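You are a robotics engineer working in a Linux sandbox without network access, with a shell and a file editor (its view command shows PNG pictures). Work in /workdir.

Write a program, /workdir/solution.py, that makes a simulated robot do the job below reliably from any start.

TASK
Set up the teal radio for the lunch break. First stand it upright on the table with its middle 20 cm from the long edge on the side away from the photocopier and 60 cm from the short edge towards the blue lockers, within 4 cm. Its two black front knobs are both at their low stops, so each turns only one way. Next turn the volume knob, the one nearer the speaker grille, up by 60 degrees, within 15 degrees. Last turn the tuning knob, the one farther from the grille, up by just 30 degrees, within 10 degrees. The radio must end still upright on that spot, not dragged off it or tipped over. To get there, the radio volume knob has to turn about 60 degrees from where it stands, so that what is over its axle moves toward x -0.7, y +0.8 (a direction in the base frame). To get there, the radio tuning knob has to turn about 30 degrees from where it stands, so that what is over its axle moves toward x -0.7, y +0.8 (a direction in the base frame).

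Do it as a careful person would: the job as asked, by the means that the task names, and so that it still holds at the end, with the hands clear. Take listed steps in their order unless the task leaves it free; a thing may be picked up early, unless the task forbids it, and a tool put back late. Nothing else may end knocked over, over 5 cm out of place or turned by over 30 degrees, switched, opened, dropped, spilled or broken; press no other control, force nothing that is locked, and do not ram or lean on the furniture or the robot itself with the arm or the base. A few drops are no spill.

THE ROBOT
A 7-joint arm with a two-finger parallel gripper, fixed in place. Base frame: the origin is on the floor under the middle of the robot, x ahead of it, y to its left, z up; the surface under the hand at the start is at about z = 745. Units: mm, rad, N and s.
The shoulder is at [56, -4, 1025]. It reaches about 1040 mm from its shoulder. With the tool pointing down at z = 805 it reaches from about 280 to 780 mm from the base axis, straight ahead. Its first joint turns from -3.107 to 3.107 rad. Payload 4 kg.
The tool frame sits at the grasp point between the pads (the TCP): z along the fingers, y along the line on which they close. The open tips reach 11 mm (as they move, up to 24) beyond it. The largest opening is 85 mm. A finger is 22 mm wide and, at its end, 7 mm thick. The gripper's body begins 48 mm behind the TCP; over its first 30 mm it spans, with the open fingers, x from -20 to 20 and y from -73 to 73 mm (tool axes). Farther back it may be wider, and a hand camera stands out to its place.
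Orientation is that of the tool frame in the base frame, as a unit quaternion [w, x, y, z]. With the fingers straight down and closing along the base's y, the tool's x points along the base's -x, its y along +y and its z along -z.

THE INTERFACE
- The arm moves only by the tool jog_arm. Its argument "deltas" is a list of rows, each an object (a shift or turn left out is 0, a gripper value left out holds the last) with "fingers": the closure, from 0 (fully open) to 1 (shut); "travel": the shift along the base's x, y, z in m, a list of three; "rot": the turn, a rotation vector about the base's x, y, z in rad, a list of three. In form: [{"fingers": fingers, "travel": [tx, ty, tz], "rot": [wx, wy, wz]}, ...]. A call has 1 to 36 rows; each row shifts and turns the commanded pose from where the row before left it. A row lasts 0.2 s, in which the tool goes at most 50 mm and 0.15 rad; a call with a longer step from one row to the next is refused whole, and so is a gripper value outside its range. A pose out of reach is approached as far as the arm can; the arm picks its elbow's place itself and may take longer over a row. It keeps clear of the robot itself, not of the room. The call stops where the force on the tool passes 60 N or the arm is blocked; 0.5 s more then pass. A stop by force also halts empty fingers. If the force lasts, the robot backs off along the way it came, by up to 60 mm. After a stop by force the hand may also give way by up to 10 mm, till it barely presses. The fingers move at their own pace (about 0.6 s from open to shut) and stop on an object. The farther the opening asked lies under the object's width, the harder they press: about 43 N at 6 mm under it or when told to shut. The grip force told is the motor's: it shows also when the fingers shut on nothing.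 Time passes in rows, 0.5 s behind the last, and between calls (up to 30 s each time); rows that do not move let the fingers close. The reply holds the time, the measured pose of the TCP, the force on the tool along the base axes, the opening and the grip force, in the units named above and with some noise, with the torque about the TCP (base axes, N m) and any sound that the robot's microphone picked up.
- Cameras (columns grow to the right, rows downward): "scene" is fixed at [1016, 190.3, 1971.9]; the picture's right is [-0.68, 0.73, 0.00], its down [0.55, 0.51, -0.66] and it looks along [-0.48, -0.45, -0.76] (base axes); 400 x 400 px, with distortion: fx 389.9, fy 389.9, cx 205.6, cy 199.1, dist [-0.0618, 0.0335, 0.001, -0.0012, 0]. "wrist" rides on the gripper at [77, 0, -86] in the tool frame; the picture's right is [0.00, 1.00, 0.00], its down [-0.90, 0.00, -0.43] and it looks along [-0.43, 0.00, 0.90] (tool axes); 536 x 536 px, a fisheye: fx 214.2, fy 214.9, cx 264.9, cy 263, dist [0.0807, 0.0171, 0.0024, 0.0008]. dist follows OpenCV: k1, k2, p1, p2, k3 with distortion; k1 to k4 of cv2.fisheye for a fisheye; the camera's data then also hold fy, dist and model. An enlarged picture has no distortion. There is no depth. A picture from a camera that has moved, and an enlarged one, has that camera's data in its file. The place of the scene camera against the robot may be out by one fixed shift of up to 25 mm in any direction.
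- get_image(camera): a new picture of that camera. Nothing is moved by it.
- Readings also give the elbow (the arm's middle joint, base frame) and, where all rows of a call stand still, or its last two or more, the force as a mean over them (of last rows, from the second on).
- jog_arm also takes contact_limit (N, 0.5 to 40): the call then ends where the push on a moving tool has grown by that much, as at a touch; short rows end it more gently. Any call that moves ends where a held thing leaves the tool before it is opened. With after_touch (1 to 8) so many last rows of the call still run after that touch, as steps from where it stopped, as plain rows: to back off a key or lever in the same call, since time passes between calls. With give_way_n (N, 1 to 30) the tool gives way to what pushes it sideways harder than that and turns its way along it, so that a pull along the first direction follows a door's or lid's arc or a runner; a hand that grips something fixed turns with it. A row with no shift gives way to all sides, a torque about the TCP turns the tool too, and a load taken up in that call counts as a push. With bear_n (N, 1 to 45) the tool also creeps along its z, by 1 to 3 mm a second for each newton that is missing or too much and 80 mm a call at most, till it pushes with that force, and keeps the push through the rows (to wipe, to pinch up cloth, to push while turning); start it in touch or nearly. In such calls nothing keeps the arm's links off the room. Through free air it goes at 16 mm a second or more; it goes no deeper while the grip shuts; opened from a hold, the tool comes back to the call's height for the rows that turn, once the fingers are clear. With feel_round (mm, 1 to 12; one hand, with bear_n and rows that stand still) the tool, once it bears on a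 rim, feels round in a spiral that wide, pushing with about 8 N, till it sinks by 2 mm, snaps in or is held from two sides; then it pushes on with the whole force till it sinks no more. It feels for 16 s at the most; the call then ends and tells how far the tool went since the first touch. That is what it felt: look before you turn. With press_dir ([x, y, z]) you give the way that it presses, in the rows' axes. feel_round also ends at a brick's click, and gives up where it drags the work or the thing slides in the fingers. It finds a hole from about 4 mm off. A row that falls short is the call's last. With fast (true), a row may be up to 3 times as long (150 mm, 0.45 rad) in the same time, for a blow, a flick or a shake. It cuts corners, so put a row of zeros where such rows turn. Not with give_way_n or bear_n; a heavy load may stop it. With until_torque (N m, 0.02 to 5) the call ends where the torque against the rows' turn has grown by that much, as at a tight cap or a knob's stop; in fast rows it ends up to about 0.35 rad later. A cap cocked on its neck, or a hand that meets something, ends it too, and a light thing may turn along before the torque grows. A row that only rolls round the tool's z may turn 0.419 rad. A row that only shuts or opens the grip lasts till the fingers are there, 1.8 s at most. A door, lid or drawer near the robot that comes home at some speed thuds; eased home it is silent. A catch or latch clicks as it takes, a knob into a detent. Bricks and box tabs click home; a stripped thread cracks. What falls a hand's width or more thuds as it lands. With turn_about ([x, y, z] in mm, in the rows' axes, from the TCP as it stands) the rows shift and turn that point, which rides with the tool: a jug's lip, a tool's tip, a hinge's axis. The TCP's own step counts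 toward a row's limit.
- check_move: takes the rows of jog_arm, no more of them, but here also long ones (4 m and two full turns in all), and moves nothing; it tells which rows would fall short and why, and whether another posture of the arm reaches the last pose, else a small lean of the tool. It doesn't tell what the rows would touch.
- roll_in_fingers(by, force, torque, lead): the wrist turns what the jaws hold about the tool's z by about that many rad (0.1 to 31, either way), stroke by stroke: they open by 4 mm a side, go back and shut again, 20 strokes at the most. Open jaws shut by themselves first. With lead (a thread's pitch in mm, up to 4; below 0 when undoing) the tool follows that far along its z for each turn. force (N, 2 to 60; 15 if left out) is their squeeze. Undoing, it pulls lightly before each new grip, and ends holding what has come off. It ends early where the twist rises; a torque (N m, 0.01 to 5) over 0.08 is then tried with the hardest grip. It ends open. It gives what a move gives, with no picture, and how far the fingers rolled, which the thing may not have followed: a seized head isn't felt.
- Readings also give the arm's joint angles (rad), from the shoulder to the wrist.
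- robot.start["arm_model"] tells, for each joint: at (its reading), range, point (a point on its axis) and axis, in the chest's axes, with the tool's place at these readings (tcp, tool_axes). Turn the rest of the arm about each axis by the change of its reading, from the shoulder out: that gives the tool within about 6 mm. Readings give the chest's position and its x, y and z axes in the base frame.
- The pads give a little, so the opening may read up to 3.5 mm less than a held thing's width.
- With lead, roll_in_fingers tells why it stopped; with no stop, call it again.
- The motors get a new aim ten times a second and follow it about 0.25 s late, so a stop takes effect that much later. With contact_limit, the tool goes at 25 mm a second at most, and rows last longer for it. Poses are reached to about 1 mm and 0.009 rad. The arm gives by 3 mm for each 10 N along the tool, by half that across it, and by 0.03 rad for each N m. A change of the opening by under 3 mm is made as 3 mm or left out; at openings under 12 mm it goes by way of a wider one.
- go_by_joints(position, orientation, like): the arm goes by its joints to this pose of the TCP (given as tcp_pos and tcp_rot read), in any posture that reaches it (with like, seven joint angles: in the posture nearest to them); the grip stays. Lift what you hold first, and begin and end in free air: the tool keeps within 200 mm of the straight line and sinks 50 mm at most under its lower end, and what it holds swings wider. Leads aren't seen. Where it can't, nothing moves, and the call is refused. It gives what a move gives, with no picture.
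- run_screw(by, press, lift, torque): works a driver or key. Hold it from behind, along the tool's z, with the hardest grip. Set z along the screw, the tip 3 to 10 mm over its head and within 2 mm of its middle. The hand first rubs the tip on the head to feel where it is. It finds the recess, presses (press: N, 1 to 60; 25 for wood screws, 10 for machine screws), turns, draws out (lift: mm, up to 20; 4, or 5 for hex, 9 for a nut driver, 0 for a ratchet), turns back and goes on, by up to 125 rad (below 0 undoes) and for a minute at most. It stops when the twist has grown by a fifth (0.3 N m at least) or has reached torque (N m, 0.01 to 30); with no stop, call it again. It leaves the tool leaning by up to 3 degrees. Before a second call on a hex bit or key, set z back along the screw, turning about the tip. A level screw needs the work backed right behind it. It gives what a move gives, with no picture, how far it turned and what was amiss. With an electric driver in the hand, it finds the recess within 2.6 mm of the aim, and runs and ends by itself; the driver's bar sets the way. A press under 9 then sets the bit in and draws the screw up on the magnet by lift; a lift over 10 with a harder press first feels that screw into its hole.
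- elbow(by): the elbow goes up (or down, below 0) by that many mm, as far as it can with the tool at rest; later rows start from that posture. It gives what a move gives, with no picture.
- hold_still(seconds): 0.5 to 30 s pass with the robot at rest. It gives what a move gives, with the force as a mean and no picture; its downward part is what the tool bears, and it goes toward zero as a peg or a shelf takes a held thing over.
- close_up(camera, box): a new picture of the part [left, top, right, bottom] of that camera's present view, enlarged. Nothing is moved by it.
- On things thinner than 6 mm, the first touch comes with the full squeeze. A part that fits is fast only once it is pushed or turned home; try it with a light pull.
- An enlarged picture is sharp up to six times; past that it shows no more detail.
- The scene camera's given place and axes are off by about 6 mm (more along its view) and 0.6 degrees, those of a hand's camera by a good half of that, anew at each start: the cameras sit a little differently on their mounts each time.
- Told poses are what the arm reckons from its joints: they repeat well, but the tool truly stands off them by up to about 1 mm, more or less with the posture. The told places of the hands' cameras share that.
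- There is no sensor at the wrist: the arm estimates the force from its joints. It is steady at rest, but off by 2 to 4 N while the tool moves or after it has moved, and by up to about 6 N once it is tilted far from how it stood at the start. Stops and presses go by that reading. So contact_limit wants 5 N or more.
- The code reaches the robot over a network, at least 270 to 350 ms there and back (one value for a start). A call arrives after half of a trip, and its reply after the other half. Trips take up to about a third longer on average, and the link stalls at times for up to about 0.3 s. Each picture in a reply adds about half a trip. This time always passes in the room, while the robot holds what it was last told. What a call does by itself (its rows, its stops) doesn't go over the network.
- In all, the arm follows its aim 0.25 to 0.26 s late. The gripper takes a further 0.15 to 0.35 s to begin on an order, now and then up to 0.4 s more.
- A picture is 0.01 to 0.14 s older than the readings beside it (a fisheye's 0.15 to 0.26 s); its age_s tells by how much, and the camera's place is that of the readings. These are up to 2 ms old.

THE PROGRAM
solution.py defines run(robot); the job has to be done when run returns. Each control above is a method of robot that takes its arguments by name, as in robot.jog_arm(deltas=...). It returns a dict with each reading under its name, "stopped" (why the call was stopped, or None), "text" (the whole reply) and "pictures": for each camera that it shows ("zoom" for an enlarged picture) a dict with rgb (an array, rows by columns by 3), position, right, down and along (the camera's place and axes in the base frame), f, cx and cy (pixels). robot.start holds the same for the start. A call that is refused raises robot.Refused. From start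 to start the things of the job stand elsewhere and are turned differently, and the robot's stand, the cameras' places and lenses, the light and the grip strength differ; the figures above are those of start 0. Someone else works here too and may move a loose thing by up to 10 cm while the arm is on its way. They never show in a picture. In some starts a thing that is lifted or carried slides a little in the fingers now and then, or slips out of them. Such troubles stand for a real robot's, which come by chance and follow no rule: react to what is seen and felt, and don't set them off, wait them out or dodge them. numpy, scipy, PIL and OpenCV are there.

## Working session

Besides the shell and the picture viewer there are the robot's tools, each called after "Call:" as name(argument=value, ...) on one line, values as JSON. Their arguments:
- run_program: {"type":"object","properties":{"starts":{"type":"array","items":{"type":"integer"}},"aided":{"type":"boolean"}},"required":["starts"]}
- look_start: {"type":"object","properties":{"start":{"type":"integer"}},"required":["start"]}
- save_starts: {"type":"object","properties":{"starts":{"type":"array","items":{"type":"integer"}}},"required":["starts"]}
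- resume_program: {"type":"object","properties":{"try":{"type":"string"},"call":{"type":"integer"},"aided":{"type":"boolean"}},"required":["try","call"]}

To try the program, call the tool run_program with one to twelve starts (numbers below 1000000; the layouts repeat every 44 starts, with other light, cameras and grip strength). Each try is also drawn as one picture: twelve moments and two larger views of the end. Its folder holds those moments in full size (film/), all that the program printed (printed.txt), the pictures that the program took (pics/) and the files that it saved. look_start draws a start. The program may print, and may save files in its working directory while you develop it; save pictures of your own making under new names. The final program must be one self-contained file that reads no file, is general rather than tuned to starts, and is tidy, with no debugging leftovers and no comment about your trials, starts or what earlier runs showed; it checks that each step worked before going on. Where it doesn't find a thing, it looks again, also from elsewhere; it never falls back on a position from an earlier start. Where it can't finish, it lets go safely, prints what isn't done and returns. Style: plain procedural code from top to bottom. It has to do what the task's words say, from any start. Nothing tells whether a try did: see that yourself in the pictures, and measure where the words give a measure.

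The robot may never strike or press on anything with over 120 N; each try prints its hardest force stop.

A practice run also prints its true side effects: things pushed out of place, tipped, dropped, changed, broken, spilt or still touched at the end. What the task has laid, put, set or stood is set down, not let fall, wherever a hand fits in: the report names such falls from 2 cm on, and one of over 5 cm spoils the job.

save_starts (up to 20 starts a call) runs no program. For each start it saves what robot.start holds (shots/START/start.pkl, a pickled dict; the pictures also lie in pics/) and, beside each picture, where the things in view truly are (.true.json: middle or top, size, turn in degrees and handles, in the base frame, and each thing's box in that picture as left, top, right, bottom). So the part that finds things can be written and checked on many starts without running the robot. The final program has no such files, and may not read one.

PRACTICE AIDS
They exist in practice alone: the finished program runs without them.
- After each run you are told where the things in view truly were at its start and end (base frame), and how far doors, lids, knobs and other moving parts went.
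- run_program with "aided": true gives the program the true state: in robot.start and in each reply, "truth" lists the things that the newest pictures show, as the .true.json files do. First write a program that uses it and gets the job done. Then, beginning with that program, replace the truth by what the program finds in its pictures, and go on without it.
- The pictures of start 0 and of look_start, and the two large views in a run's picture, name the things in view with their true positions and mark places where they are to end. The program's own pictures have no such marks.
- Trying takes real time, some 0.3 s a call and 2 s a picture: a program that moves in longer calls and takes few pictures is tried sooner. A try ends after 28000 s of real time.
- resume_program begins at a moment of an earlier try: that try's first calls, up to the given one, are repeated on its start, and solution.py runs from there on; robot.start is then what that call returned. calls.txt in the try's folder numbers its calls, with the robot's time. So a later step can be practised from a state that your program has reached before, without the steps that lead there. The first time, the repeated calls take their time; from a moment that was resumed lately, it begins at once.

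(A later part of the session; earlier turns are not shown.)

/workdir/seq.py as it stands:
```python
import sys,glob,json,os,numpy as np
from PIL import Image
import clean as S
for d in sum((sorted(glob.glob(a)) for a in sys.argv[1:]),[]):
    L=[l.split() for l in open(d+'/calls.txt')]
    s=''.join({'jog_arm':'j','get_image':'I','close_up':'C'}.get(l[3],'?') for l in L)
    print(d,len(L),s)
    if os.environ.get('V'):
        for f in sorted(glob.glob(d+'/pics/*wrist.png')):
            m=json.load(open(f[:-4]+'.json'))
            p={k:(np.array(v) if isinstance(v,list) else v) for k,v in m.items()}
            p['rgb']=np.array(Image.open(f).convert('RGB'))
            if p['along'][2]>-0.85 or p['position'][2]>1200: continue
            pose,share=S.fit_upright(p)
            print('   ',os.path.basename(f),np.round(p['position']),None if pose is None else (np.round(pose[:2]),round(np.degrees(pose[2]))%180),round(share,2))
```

Call:
run_program(starts=[251,295,259,260,261,262,263,264,265,266,267,268])

```text
start 251: the program ran to its end; ended at 93 s after 61 calls; force stops 0; side effects: none; picture: runs/034_start251/film.png
truly, at the start (base frame, mm): radio middle [438.0, -430.0, 841.0], turned -87.0 degrees; lunch table top [150.0, -650.0, 745.0], turned -90.0 degrees; radio volume knob middle [389.0, -485.0, 801.0], turned to 0.0 degrees (shut 0.0, open 270.0); radio tuning knob middle [392.0, -532.0, 801.0], turned to 0.0 degrees (shut 0.0, open 270.0); pepper mill middle [230.0, -680.0, 835.0], turned -90.0 degrees; salt shaker middle [150.0, -670.0, 789.0], turned -90.0 degrees; sugar pourer middle [50.0, -690.0, 812.0], turned -90.0 degrees; empty lime can middle [550.0, -370.0, 806.0], turned -90.0 degrees
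truly, at the end (base frame, mm): radio middle [150.0, -459.0, 841.0], turned -89.0 degrees; lunch table top [150.0, -650.0, 745.0], turned -90.0 degrees; radio volume knob middle [99.0, -511.0, 801.0], turned to 59.3 degrees (shut 0.0, open 270.0); radio tuning knob middle [100.0, -558.0, 801.0], turned to 29.6 degrees (shut 0.0, open 270.0); pepper mill middle [230.0, -680.0, 835.0], turned -90.0 degrees; salt shaker middle [150.0, -670.0, 789.0], turned -90.0 degrees; sugar pourer middle [50.0, -690.0, 812.0], turned -90.0 degrees
truly, parts that move: radio volume knob turns from 0 (shut) to 270 (open) degrees: 0 at the start, 0 to 59.6 on the way, 59.3 at the end; radio tuning knob turns from 0 (shut) to 270 (open) degrees: 0 at the start, 0 to 29.6 on the way, 29.6 at the end; label maker y key slides from 0 (shut) to 2 (open) mm: -0 at the start, -0 to -0 on the way, -0 at the end; label maker t key slides from 0 (shut) to 2 (open) mm: -0 at the start, -0 to -0 on the way, -0 at the end; label maker u key slides from 0 (shut) to 2 (open) mm: -0 at the start, -0 to -0 on the way, -0 at the end; label maker r key slides from 0 (shut) to 2 (open) mm: -0 at the start, -0 to -0 on the way, -0 at the end; label maker i key slides from 0 (shut) to 2 (open) mm: -0 at the start, -0 to -0 on the way, -0 at the end; label maker e key slides from 0 (shut) to 2 (open) mm: -0 at the start, -0 to -0 on the way, -0 at the end
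The radio stands on its spot, with both knobs turned up.

start 295: the program ran to its end; ended at 97 s after 61 calls; force stops 0; side effects: none; picture: runs/034_start295/film.png
truly, at the start (base frame, mm): radio middle [438.0, -430.0, 841.0], turned -87.0 degrees; lunch table top [150.0, -650.0, 745.0], turned -90.0 degrees; radio volume knob middle [389.0, -485.0, 801.0], turned to 0.0 degrees (shut 0.0, open 270.0); radio tuning knob middle [392.0, -532.0, 801.0], turned to 0.0 degrees (shut 0.0, open 270.0); pepper mill middle [230.0, -680.0, 835.0], turned -90.0 degrees; salt shaker middle [150.0, -670.0, 789.0], turned -90.0 degrees; sugar pourer middle [50.0, -690.0, 812.0], turned -90.0 degrees
truly, at the end (base frame, mm): radio middle [152.0, -452.0, 841.0], turned -91.0 degrees; lunch table top [150.0, -650.0, 745.0], turned -90.0 degrees; radio volume knob middle [100.0, -503.0, 801.0], turned to 60.0 degrees (shut 0.0, open 270.0); radio tuning knob middle [99.0, -549.0, 801.0], turned to 31.2 degrees (shut 0.0, open 270.0); pepper mill middle [230.0, -680.0, 835.0], turned -90.0 degrees; salt shaker middle [150.0, -670.0, 789.0], turned -90.0 degrees; sugar pourer middle [50.0, -690.0, 812.0], turned -90.0 degrees
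truly, parts that move: radio volume knob turns from 0 (shut) to 270 (open) degrees: 0 at the start, 0 to 60 on the way, 60 at the end; radio tuning knob turns from 0 (shut) to 270 (open) degrees: 0 at the start, 0 to 31.3 on the way, 31.2 at the end; label maker t key slides from 0 (shut) to 2 (open) mm: -0 at the start, -0 to -0 on the way, -0 at the end; label maker y key slides from 0 (shut) to 2 (open) mm: -0 at the start, -0 to -0 on the way, -0 at the end; label maker r key slides from 0 (shut) to 2 (open) mm: -0 at the start, -0 to -0 on the way, -0 at the end; label maker u key slides from 0 (shut) to 2 (open) mm: -0 at the start, -0 to -0 on the way, -0 at the end; label maker e key slides from 0 (shut) to 2 (open) mm: -0 at the start, -0 to -0 on the way, -0 at the end; label maker i key slides from 0 (shut) to 2 (open) mm: -0 at the start, -0 to -0 on the way, -0 at the end
The radio stands on its spot, with both knobs turned up.

start 259: the program ran to its end; ended at 102 s after 63 calls; force stops 0; side effects: none; picture: runs/034_start259/film.png
truly, at the start (base frame, mm): radio middle [320.0, -365.0, 841.0], turned -104.0 degrees; lunch table top [150.0, -650.0, 745.0], turned -90.0 degrees; radio volume knob middle [257.0, -403.0, 801.0], turned to 0.0 degrees (shut 0.0, open 270.0); radio tuning knob middle [246.0, -449.0, 801.0], turned to 0.0 degrees (shut 0.0, open 270.0); pepper mill middle [230.0, -680.0, 835.0], turned -90.0 degrees; salt shaker middle [150.0, -670.0, 789.0], turned -90.0 degrees; empty lime can middle [550.0, -370.0, 806.0], turned -90.0 degrees; sugar pourer middle [50.0, -690.0, 812.0], turned -90.0 degrees
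truly, at the end (base frame, mm): radio middle [155.0, -453.0, 841.0], turned -90.0 degrees; lunch table top [150.0, -650.0, 745.0], turned -90.0 degrees; radio volume knob middle [103.0, -505.0, 801.0], turned to 60.1 degrees (shut 0.0, open 270.0); radio tuning knob middle [103.0, -551.0, 801.0], turned to 30.2 degrees (shut 0.0, open 270.0); pepper mill middle [230.0, -680.0, 835.0], turned -90.0 degrees; salt shaker middle [150.0, -670.0, 789.0], turned -90.0 degrees; sugar pourer middle [50.0, -690.0, 812.0], turned -90.0 degrees
truly, parts that move: radio volume knob turns from 0 (shut) to 270 (open) degrees: 0 at the start, 0 to 60.1 on the way, 60.1 at the end; radio tuning knob turns from 0 (shut) to 270 (open) degrees: 0 at the start, 0 to 30.2 on the way, 30.2 at the end; label maker y key slides from 0 (shut) to 2 (open) mm: -0 at the start, -0 to -0 on the way, -0 at the end; label maker t key slides from 0 (shut) to 2 (open) mm: -0 at the start, -0 to -0 on the way, -0 at the end; label maker u key slides from 0 (shut) to 2 (open) mm: -0 at the start, -0 to -0 on the way, -0 at the end; label maker r key slides from 0 (shut) to 2 (open) mm: -0 at the start, -0 to -0 on the way, -0 at the end; label maker i key slides from 0 (shut) to 2 (open) mm: -0 at the start, -0 to -0 on the way, -0 at the end; label maker e key slides from 0 (shut) to 2 (open) mm: -0 at the start, -0 to -0 on the way, -0 at the end
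The radio stands on its spot, with both knobs turned up.

start 260: the program ran to its end; ended at 92 s after 61 calls; force stops 0; side effects: none; picture: runs/034_start260/film.png
truly, at the start (base frame, mm): radio middle [290.0, -282.0, 841.0], turned -29.0 degrees; lunch table top [100.0, -600.0, 745.0], turned -90.0 degrees; radio volume knob middle [310.0, -352.0, 801.0], turned to 0.0 degrees (shut 0.0, open 270.0); radio tuning knob middle [351.0, -375.0, 801.0], turned to 0.0 degrees (shut 0.0, open 270.0); pepper mill middle [180.0, -630.0, 835.0], turned -90.0 degrees; salt shaker middle [100.0, -620.0, 789.0], turned -90.0 degrees; sugar pourer middle [0.0, -640.0, 812.0], turned -90.0 degrees; orange mug middle [300.0, -789.0, 793.0], turned -90.0 degrees; empty lime can middle [500.0, -320.0, 806.0], turned -90.0 degrees
truly, at the end (base frame, mm): radio middle [98.0, -400.0, 841.0], turned -91.0 degrees; lunch table top [100.0, -600.0, 745.0], turned -90.0 degrees; radio volume knob middle [46.0, -452.0, 801.0], turned to 60.5 degrees (shut 0.0, open 270.0); radio tuning knob middle [46.0, -498.0, 801.0], turned to 30.9 degrees (shut 0.0, open 270.0); pepper mill middle [180.0, -630.0, 835.0], turned -90.0 degrees; salt shaker middle [100.0, -620.0, 789.0], turned -90.0 degrees; sugar pourer middle [0.0, -640.0, 812.0], turned -90.0 degrees
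truly, parts that move: radio volume knob turns from 0 (shut) to 270 (open) degrees: 0 at the start, 0 to 60.5 on the way, 60.5 at the end; radio tuning knob turns from 0 (shut) to 270 (open) degrees: 0 at the start, 0 to 30.9 on the way, 30.9 at the end; label maker t key slides from 0 (shut) to 2 (open) mm: -0 at the start, -0 to -0 on the way, -0 at the end; label maker y key slides from 0 (shut) to 2 (open) mm: -0 at the start, -0 to -0 on the way, -0 at the end; label maker r key slides from 0 (shut) to 2 (open) mm: -0 at the start, -0 to -0 on the way, -0 at the end; label maker u key slides from 0 (shut) to 2 (open) mm: -0 at the start, -0 to -0 on the way, -0 at the end; label maker e key slides from 0 (shut) to 2 (open) mm: -0 at the start, -0 to -0 on the way, -0 at the end; label maker i key slides from 0 (shut) to 2 (open) mm: -0 at the start, -0 to -0 on the way, -0 at the end
The radio stands on its spot, with both knobs turned up.

start 261: the program ran to its end; ended at 112 s after 65 calls; force stops 0; side effects: none; picture: runs/034_start261/film.png
truly, at the start (base frame, mm): radio middle [369.0, -577.0, 841.0], turned 98.0 degrees; lunch table top [150.0, -600.0, 745.0], turned -90.0 degrees; radio volume knob middle [413.0, -518.0, 801.0], turned to 0.0 degrees (shut 0.0, open 270.0); radio tuning knob middle [406.0, -472.0, 801.0], turned to 0.0 degrees (shut 0.0, open 270.0); empty lime can middle [550.0, -320.0, 806.0], turned -90.0 degrees
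truly, at the end (base frame, mm): radio middle [153.0, -402.0, 841.0], turned -90.0 degrees; lunch table top [150.0, -600.0, 745.0], turned -90.0 degrees; radio volume knob middle [101.0, -454.0, 801.0], turned to 60.2 degrees (shut 0.0, open 270.0); radio tuning knob middle [101.0, -500.0, 801.0], turned to 30.2 degrees (shut 0.0, open 270.0); pepper mill middle [230.0, -630.0, 835.0], turned -90.0 degrees; salt shaker middle [150.0, -620.0, 789.0], turned -90.0 degrees; sugar pourer middle [50.0, -640.0, 812.0], turned -90.0 degrees
truly, parts that move: radio volume knob turns from 0 (shut) to 270 (open) degrees: 0 at the start, 0 to 60.2 on the way, 60.2 at the end; radio tuning knob turns from 0 (shut) to 270 (open) degrees: 0 at the start, 0 to 30.2 on the way, 30.2 at the end; label maker g key slides from 0 (shut) to 2 (open) mm: -0 at the start, -0 to -0 on the way, -0 at the end; label maker h key slides from 0 (shut) to 2 (open) mm: -0 at the start, -0 to -0 on the way, -0 at the end; label maker f key slides from 0 (shut) to 2 (open) mm: -0 at the start, -0 to -0 on the way, -0 at the end; label maker j key slides from 0 (shut) to 2 (open) mm: -0 at the start, -0 to -0 on the way, -0 at the end; label maker d key slides from 0 (shut) to 2 (open) mm: -0 at the start, -0 to -0 on the way, -0 at the end; label maker k key slides from 0 (shut) to 2 (open) mm: -0 at the start, -0 to -0 on the way, -0 at the end
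The radio stands on its spot, with both knobs turned up.

start 262: the program ran to its end; ended at 97 s after 60 calls; force stops 0; side effects: none; picture: runs/034_start262/film.png
truly, at the start (base frame, mm): radio middle [396.0, -456.0, 841.0], turned 6.0 degrees; radio volume knob middle [453.0, -501.0, 801.0], turned to 0.0 degrees (shut 0.0, open 270.0); radio tuning knob middle [500.0, -496.0, 801.0], turned to 0.0 degrees (shut 0.0, open 270.0); empty lime can middle [600.0, -370.0, 806.0], turned -90.0 degrees
truly, at the end (base frame, mm): radio middle [191.0, -454.0, 841.0], turned -91.0 degrees; lunch table top [200.0, -650.0, 745.0], turned -90.0 degrees; radio volume knob middle [139.0, -506.0, 801.0], turned to 60.2 degrees (shut 0.0, open 270.0); radio tuning knob middle [139.0, -553.0, 801.0], turned to 29.5 degrees (shut 0.0, open 270.0); pepper mill middle [280.0, -680.0, 835.0], turned -90.0 degrees; salt shaker middle [200.0, -670.0, 789.0], turned -90.0 degrees; sugar pourer middle [100.0, -690.0, 812.0], turned -90.0 degrees
truly, parts that move: radio volume knob turns from 0 (shut) to 270 (open) degrees: 0 at the start, 0 to 60.2 on the way, 60.2 at the end; radio tuning knob turns from 0 (shut) to 270 (open) degrees: 0 at the start, 0 to 29.8 on the way, 29.5 at the end; label maker g key slides from 0 (shut) to 2 (open) mm: -0 at the start, -0 to -0 on the way, -0 at the end; label maker h key slides from 0 (shut) to 2 (open) mm: -0 at the start, -0 to -0 on the way, -0 at the end; label maker f key slides from 0 (shut) to 2 (open) mm: -0 at the start, -0 to -0 on the way, -0 at the end; label maker j key slides from 0 (shut) to 2 (open) mm: -0 at the start, -0 to -0 on the way, -0 at the end; label maker k key slides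 from 0 (shut) to 2 (open) mm: -0 at the start, -0 to -0 on the way, -0 at the end; label maker l key slides from 0 (shut) to 2 (open) mm: -0 at the start, -0 to -0 on the way, -0 at the end
The radio stands on its spot, with both knobs turned up.

start 263: the program ran to its end; ended at 90 s after 59 calls; force stops 0; side effects: none; picture: runs/034_start263/film.png
truly, at the start (base frame, mm): radio middle [216.0, -518.0, 841.0], turned -111.0 degrees; lunch table top [150.0, -700.0, 745.0], turned -90.0 degrees; radio volume knob middle [150.0, -549.0, 801.0], turned to 0.0 degrees (shut 0.0, open 270.0); radio tuning knob middle [133.0, -593.0, 801.0], turned to 0.0 degrees (shut 0.0, open 270.0); empty cherry can middle [-270.0, -400.0, 806.0], turned -40.0 degrees; label maker q key middle [-298.0, -475.0, 774.0], slid to -0.0 (shut 0.0, open 2.0); label maker w key middle [-298.0, -495.0, 774.0], slid to -0.0 (shut 0.0, open 2.0); label maker a key middle [-318.0, -485.0, 774.0], slid to -0.0 (shut 0.0, open 2.0); label maker e key middle [-298.0, -515.0, 774.0], slid to -0.0 (shut 0.0, open 2.0); label maker s key middle [-318.0, -505.0, 774.0], slid to -0.0 (shut 0.0, open 2.0); label maker z key middle [-338.0, -505.0, 774.0], slid to -0.0 (shut 0.0, open 2.0); label maker r key middle [-298.0, -535.0, 774.0], slid to -0.0 (shut 0.0, open 2.0); label maker d key middle [-318.0, -525.0, 774.0], slid to -0.0 (shut 0.0, open 2.0); label maker clear key middle [-362.0, -495.0, 774.0], slid to -0.0 (shut 0.0, open 2.0); label maker x key middle [-338.0, -525.0, 774.0], slid to -0.0 (shut 0.0, open 2.0); label maker t key middle [-298.0, -555.0, 774.0], slid to -0.0 (shut 0.0, open 2.0)
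truly, at the end (base frame, mm): radio middle [145.0, -503.0, 841.0], turned -90.0 degrees; lunch table top [150.0, -700.0, 745.0], turned -90.0 degrees; radio volume knob middle [93.0, -555.0, 801.0], turned to 59.9 degrees (shut 0.0, open 270.0); radio tuning knob middle [93.0, -602.0, 801.0], turned to 30.1 degrees (shut 0.0, open 270.0); pepper mill middle [230.0, -730.0, 835.0], turned -90.0 degrees; salt shaker middle [150.0, -720.0, 789.0], turned -90.0 degrees; sugar pourer middle [50.0, -740.0, 812.0], turned -90.0 degrees
truly, parts that move: radio volume knob turns from 0 (shut) to 270 (open) degrees: 0 at the start, 0 to 60 on the way, 59.9 at the end; radio tuning knob turns from 0 (shut) to 270 (open) degrees: 0 at the start, 0 to 30.1 on the way, 30.1 at the end; label maker q key slides from 0 (shut) to 2 (open) mm: -0 at the start, -0 to -0 on the way, -0 at the end; label maker w key slides from 0 (shut) to 2 (open) mm: -0 at the start, -0 to -0 on the way, -0 at the end; label maker a key slides from 0 (shut) to 2 (open) mm: -0 at the start, -0 to -0 on the way, -0 at the end; label maker e key slides from 0 (shut) to 2 (open) mm: -0 at the start, -0 to -0 on the way, -0 at the end; label maker s key slides from 0 (shut) to 2 (open) mm: -0 at the start, -0 to -0 on the way, -0 at the end; label maker z key slides from 0 (shut) to 2 (open) mm: -0 at the start, -0 to -0 on the way, -0 at the end
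The radio stands on its spot, with both knobs turned up.

start 264: the program ran to its end; ended at 132 s after 77 calls; force stops 0; side effects: none; picture: runs/034_start264/film.png
truly, at the start (base frame, mm): radio middle [259.0, -340.0, 841.0], turned 131.0 degrees; lunch table top [100.0, -650.0, 745.0], turned -90.0 degrees; radio volume knob middle [263.0, -267.0, 801.0], turned to 0.0 degrees (shut 0.0, open 270.0); radio tuning knob middle [233.0, -232.0, 801.0], turned to 0.0 degrees (shut 0.0, open 270.0); salt shaker middle [100.0, -670.0, 789.0], turned -90.0 degrees; sugar pourer middle [0.0, -690.0, 812.0], turned -90.0 degrees; pepper mill middle [180.0, -680.0, 835.0], turned -90.0 degrees; empty cherry can middle [-320.0, -350.0, 806.0], turned -40.0 degrees
truly, at the end (base frame, mm): radio middle [97.0, -456.0, 841.0], turned -90.0 degrees; lunch table top [100.0, -650.0, 745.0], turned -90.0 degrees; radio volume knob middle [46.0, -508.0, 801.0], turned to 60.2 degrees (shut 0.0, open 270.0); radio tuning knob middle [46.0, -554.0, 801.0], turned to 30.0 degrees (shut 0.0, open 270.0); pepper mill middle [180.0, -680.0, 835.0], turned -90.0 degrees; salt shaker middle [100.0, -670.0, 789.0], turned -90.0 degrees; sugar pourer middle [0.0, -690.0, 812.0], turned -90.0 degrees
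truly, parts that move: radio volume knob turns from 0 (shut) to 270 (open) degrees: 0 at the start, 0 to 60.2 on the way, 60.2 at the end; radio tuning knob turns from 0 (shut) to 270 (open) degrees: 0 at the start, 0 to 30 on the way, 30 at the end; label maker h key slides from 0 (shut) to 2 (open) mm: -0 at the start, -0 to -0 on the way, -0 at the end; label maker j key slides from 0 (shut) to 2 (open) mm: -0 at the start, -0 to -0 on the way, -0 at the end; label maker k key slides from 0 (shut) to 2 (open) mm: -0 at the start, -0 to -0 on the way, -0 at the end; label maker l key slides from 0 (shut) to 2 (open) mm: -0 at the start, -0 to -0 on the way, -0 at the end; label maker v key slides from 0 (shut) to 2 (open) mm: -0 at the start, -0 to -0 on the way, -0 at the end; label maker b key slides from 0 (shut) to 2 (open) mm: -0 at the start, -0 to -0 on the way, -0 at the end
The radio stands on its spot, with both knobs turned up.

start 265: the program ran to its end; ended at 110 s after 72 calls; force stops 0; side effects: none; picture: runs/034_start265/film.png
truly, at the start (base frame, mm): radio middle [229.0, -466.0, 841.0], turned -179.0 degrees; lunch table top [150.0, -700.0, 745.0], turned -90.0 degrees; radio volume knob middle [176.0, -416.0, 801.0], turned to 0.0 degrees (shut 0.0, open 270.0); radio tuning knob middle [129.0, -417.0, 801.0], turned to 0.0 degrees (shut 0.0, open 270.0); empty lime can middle [550.0, -420.0, 806.0], turned -90.0 degrees; pepper mill middle [230.0, -730.0, 835.0], turned -90.0 degrees
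truly, at the end (base frame, mm): radio middle [152.0, -501.0, 841.0], turned -91.0 degrees; lunch table top [150.0, -700.0, 745.0], turned -90.0 degrees; radio volume knob middle [100.0, -552.0, 801.0], turned to 59.5 degrees (shut 0.0, open 270.0); radio tuning knob middle [99.0, -599.0, 801.0], turned to 30.7 degrees (shut 0.0, open 270.0); pepper mill middle [230.0, -730.0, 835.0], turned -90.0 degrees; salt shaker middle [150.0, -720.0, 789.0], turned -90.0 degrees; sugar pourer middle [50.0, -740.0, 812.0], turned -90.0 degrees
truly, parts that move: radio volume knob turns from 0 (shut) to 270 (open) degrees: 0 at the start, 0 to 59.6 on the way, 59.5 at the end; radio tuning knob turns from 0 (shut) to 270 (open) degrees: 0 at the start, 0 to 30.7 on the way, 30.7 at the end; label maker h key slides from 0 (shut) to 2 (open) mm: -0 at the start, -0 to -0 on the way, -0 at the end; label maker j key slides from 0 (shut) to 2 (open) mm: -0 at the start, -0 to -0 on the way, -0 at the end; label maker k key slides from 0 (shut) to 2 (open) mm: -0 at the start, -0 to -0 on the way, -0 at the end; label maker l key slides from 0 (shut) to 2 (open) mm: -0 at the start, -0 to -0 on the way, -0 at the end; label maker v key slides from 0 (shut) to 2 (open) mm: -0 at the start, -0 to -0 on the way, -0 at the end; label maker b key slides from 0 (shut) to 2 (open) mm: -0 at the start, -0 to -0 on the way, -0 at the end
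The radio stands on its spot, with both knobs turned up.

start 266: the program ran to its end; ended at 99 s after 62 calls; force stops 0; side effects: none; picture: runs/034_start266/film.png
truly, at the start (base frame, mm): radio middle [341.0, -405.0, 841.0], turned 14.0 degrees; lunch table top [200.0, -650.0, 745.0], turned -90.0 degrees; radio volume knob middle [404.0, -443.0, 801.0], turned to 0.0 degrees (shut 0.0, open 270.0); radio tuning knob middle [449.0, -431.0, 801.0], turned to 0.0 degrees (shut 0.0, open 270.0); empty lime can middle [600.0, -370.0, 806.0], turned -90.0 degrees; paper cup middle [670.0, -550.0, 790.0], turned -90.0 degrees
truly, at the end (base frame, mm): radio middle [200.0, -458.0, 841.0], turned -89.0 degrees; lunch table top [200.0, -650.0, 745.0], turned -90.0 degrees; radio volume knob middle [150.0, -510.0, 801.0], turned to 59.5 degrees (shut 0.0, open 270.0); radio tuning knob middle [150.0, -557.0, 801.0], turned to 29.8 degrees (shut 0.0, open 270.0); pepper mill middle [280.0, -680.0, 835.0], turned -90.0 degrees; salt shaker middle [200.0, -670.0, 789.0], turned -90.0 degrees; sugar pourer middle [100.0, -690.0, 812.0], turned -90.0 degrees
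truly, parts that move: radio volume knob turns from 0 (shut) to 270 (open) degrees: 0 at the start, 0 to 59.5 on the way, 59.5 at the end; radio tuning knob turns from 0 (shut) to 270 (open) degrees: 0 at the start, 0 to 29.9 on the way, 29.8 at the end; label maker h key slides from 0 (shut) to 2 (open) mm: -0 at the start, -0 to -0 on the way, -0 at the end; label maker j key slides from 0 (shut) to 2 (open) mm: -0 at the start, -0 to -0 on the way, -0 at the end; label maker k key slides from 0 (shut) to 2 (open) mm: -0 at the start, -0 to -0 on the way, -0 at the end; label maker l key slides from 0 (shut) to 2 (open) mm: -0 at the start, -0 to -0 on the way, -0 at the end; label maker v key slides from 0 (shut) to 2 (open) mm: -0 at the start, -0 to -0 on the way, -0 at the end; label maker b key slides from 0 (shut) to 2 (open) mm: -0 at the start, -0 to -0 on the way, -0 at the end
The radio stands on its spot, with both knobs turned up.

start 267: the program ran to its end; ended at 91 s after 60 calls; force stops 0; side effects: none; picture: runs/034_start267/film.png
truly, at the start (base frame, mm): radio middle [373.0, -391.0, 841.0], turned -126.0 degrees; lunch table top [200.0, -650.0, 745.0], turned -90.0 degrees; radio volume knob middle [301.0, -403.0, 801.0], turned to 0.0 degrees (shut 0.0, open 270.0); radio tuning knob middle [273.0, -441.0, 801.0], turned to 0.0 degrees (shut 0.0, open 270.0); empty lime can middle [600.0, -370.0, 806.0], turned -90.0 degrees
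truly, at the end (base frame, mm): radio middle [202.0, -454.0, 841.0], turned -91.0 degrees; lunch table top [200.0, -650.0, 745.0], turned -90.0 degrees; radio volume knob middle [150.0, -505.0, 801.0], turned to 59.4 degrees (shut 0.0, open 270.0); radio tuning knob middle [150.0, -552.0, 801.0], turned to 29.6 degrees (shut 0.0, open 270.0); pepper mill middle [280.0, -680.0, 835.0], turned -90.0 degrees; salt shaker middle [200.0, -670.0, 789.0], turned -90.0 degrees; sugar pourer middle [100.0, -690.0, 812.0], turned -90.0 degrees
truly, parts that move: radio volume knob turns from 0 (shut) to 270 (open) degrees: 0 at the start, 0 to 59.4 on the way, 59.4 at the end; radio tuning knob turns from 0 (shut) to 270 (open) degrees: 0 at the start, 0 to 29.7 on the way, 29.6 at the end; label maker y key slides from 0 (shut) to 2 (open) mm: -0 at the start, -0 to -0 on the way, -0 at the end; label maker t key slides from 0 (shut) to 2 (open) mm: -0 at the start, -0 to -0 on the way, -0 at the end; label maker u key slides from 0 (shut) to 2 (open) mm: -0 at the start, -0 to -0 on the way, -0 at the end; label maker r key slides from 0 (shut) to 2 (open) mm: -0 at the start, -0 to -0 on the way, -0 at the end; label maker i key slides from 0 (shut) to 2 (open) mm: -0 at the start, -0 to -0 on the way, -0 at the end; label maker e key slides from 0 (shut) to 2 (open) mm: -0 at the start, -0 to -0 on the way, -0 at the end
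The radio stands on its spot, with both knobs turned up.

start 268: the program ran to its end; ended at 105 s after 61 calls; force stops 0; side effects: none; picture: runs/034_start268/film.png
truly, at the start (base frame, mm): radio middle [274.0, -530.0, 841.0], turned 176.0 degrees; radio volume knob middle [226.0, -475.0, 801.0], turned to 0.0 degrees (shut 0.0, open 270.0); radio tuning knob middle [179.0, -472.0, 801.0], turned to 0.0 degrees (shut 0.0, open 270.0); pepper mill middle [280.0, -630.0, 835.0], turned -90.0 degrees; salt shaker middle [200.0, -620.0, 789.0], turned -90.0 degrees; sugar pourer middle [100.0, -640.0, 812.0], turned -90.0 degrees; empty lime can middle [600.0, -320.0, 806.0], turned -90.0 degrees
truly, at the end (base frame, mm): radio middle [201.0, -404.0, 841.0], turned -91.0 degrees; lunch table top [200.0, -600.0, 745.0], turned -90.0 degrees; radio volume knob middle [149.0, -455.0, 801.0], turned to 61.0 degrees (shut 0.0, open 270.0); radio tuning knob middle [148.0, -502.0, 801.0], turned to 31.2 degrees (shut 0.0, open 270.0); pepper mill middle [280.0, -630.0, 835.0], turned -90.0 degrees; salt shaker middle [200.0, -620.0, 789.0], turned -90.0 degrees; sugar pourer middle [100.0, -640.0, 812.0], turned -90.0 degrees
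truly, parts that move: radio volume knob turns from 0 (shut) to 270 (open) degrees: 0 at the start, 0 to 61 on the way, 61 at the end; radio tuning knob turns from 0 (shut) to 270 (open) degrees: 0 at the start, 0 to 31.3 on the way, 31.2 at the end; label maker j key slides from 0 (shut) to 2 (open) mm: -0 at the start, -0 to -0 on the way, -0 at the end; label maker k key slides from 0 (shut) to 2 (open) mm: -0 at the start, -0 to -0 on the way, -0 at the end; label maker l key slides from 0 (shut) to 2 (open) mm: -0 at the start, -0 to -0 on the way, -0 at the end; label maker v key slides from 0 (shut) to 2 (open) mm: -0 at the start, -0 to -0 on the way, -0 at the end; label maker b key slides from 0 (shut) to 2 (open) mm: -0 at the start, -0 to -0 on the way, -0 at the end; label maker c key slides from 0 (shut) to 2 (open) mm: -0 at the start, -0 to -0 on the way, -0 at the end
The radio stands on its spot, with both knobs turned up.
```

```bash
cd /workdir; python seq.py runs/034_start259 runs/034_start261 runs/034_start264 runs/034_start265; V=1 python seq.py runs/034_start264 runs/034_start265 | cut -c1-110
```

```text
runs/034_start259 63 jjIjIjIjIjIjIjjIjjjjjjjjjjIjIjICjICjjjjjjICjICjICjjjjjjICjICjjI
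runs/034_start261 65 jjIjIjIjIjIjjIjjjjjjjjjjjjjjIjIjICjICjjjjjjICjICjICjjjjjjICjICjjI
runs/034_start264 77 jjIjIjIjIjIjjIjjjjjjjjjjjjIjIjjIjjjjjjjjIjIjICjICjjjjjjICjICjICjjjjjjICjICjjI
runs/034_start265 72 jjIjIjIjIjIjjIjjjjjIjIjjIjjjjjjjjjjIjIjICjICjjjjjjICjICjICjjjjjjICjICjjI
runs/034_start264 77 jjIjIjIjIjIjjIjjjjjjjjjjjjIjIjjIjjjjjjjjIjIjICjICjjjjjjICjICjICjjjjjjICjICjjI
    000_wrist.png [ -17. -457. 1081.] (array([ 237., -366.]), 150) 0.49
    012_wrist.png [ 312. -401. 1126.] (array([ 264., -340.]), 131) 0.87
    014_wrist.png [ 312. -400. 1067.] (array([ 264., -340.]), 131) 0.87
    018_wrist.png [ 313. -401. 1027.] (array([ 264., -340.]), 131) 0.88
    036_wrist.png [  88. -533. 1125.] (array([ 101., -461.]), 83) 0.97
    038_wrist.png [  90. -536. 1067.] (array([ 101., -461.]), 83) 0.91
    042_wrist.png [  90. -537. 1027.] (array([ 100., -461.]), 84) 0.92
    053_wrist.png [  99. -533. 1124.] (array([ 101., -457.]), 90) 0.89
    056_wrist.png [   3. -520. 1125.] (array([ 101., -453.]), 91) 0.77
    097_wrist.png [ 100. -533. 1126.] (array([ 100., -458.]), 90) 0.9
runs/034_start265 72 jjIjIjIjIjIjjIjjjjjIjIjjIjjjjjjjjjjIjIjICjICjjjjjjICjICjICjjjjjjICjICjjI
    000_wrist.png [ 254. -345. 1113.] (array([ 229., -468.]), 1) 0.68
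    012_wrist.png [ 150. -465. 1125.] (array([ 224., -465.]), 2) 0.88
    014_wrist.png [ 150. -468. 1067.] (array([ 224., -464.]), 2) 0.88
    018_wrist.png [ 150. -468. 1027.] (array([ 223., -464.]), 2) 0.9
    025_wrist.png [ 150. -469. 1125.] (array([ 224., -463.]), 1) 0.89
    028_wrist.png [ 151. -464. 1067.] (array([ 224., -462.]), 2) 0.86
    031_wrist.png [ 151. -466. 1028.] (array([ 223., -461.]), 2) 0.89
    046_wrist.png [ 148. -583. 1125.] (array([ 152., -509.]), 91) 0.85
    048_wrist.png [  59. -568. 1126.] (array([ 157., -506.]), 91) 0.74
    090_wrist.png [ 154. -581. 1124.] (array([ 150., -506.]), 89) 0.89
```

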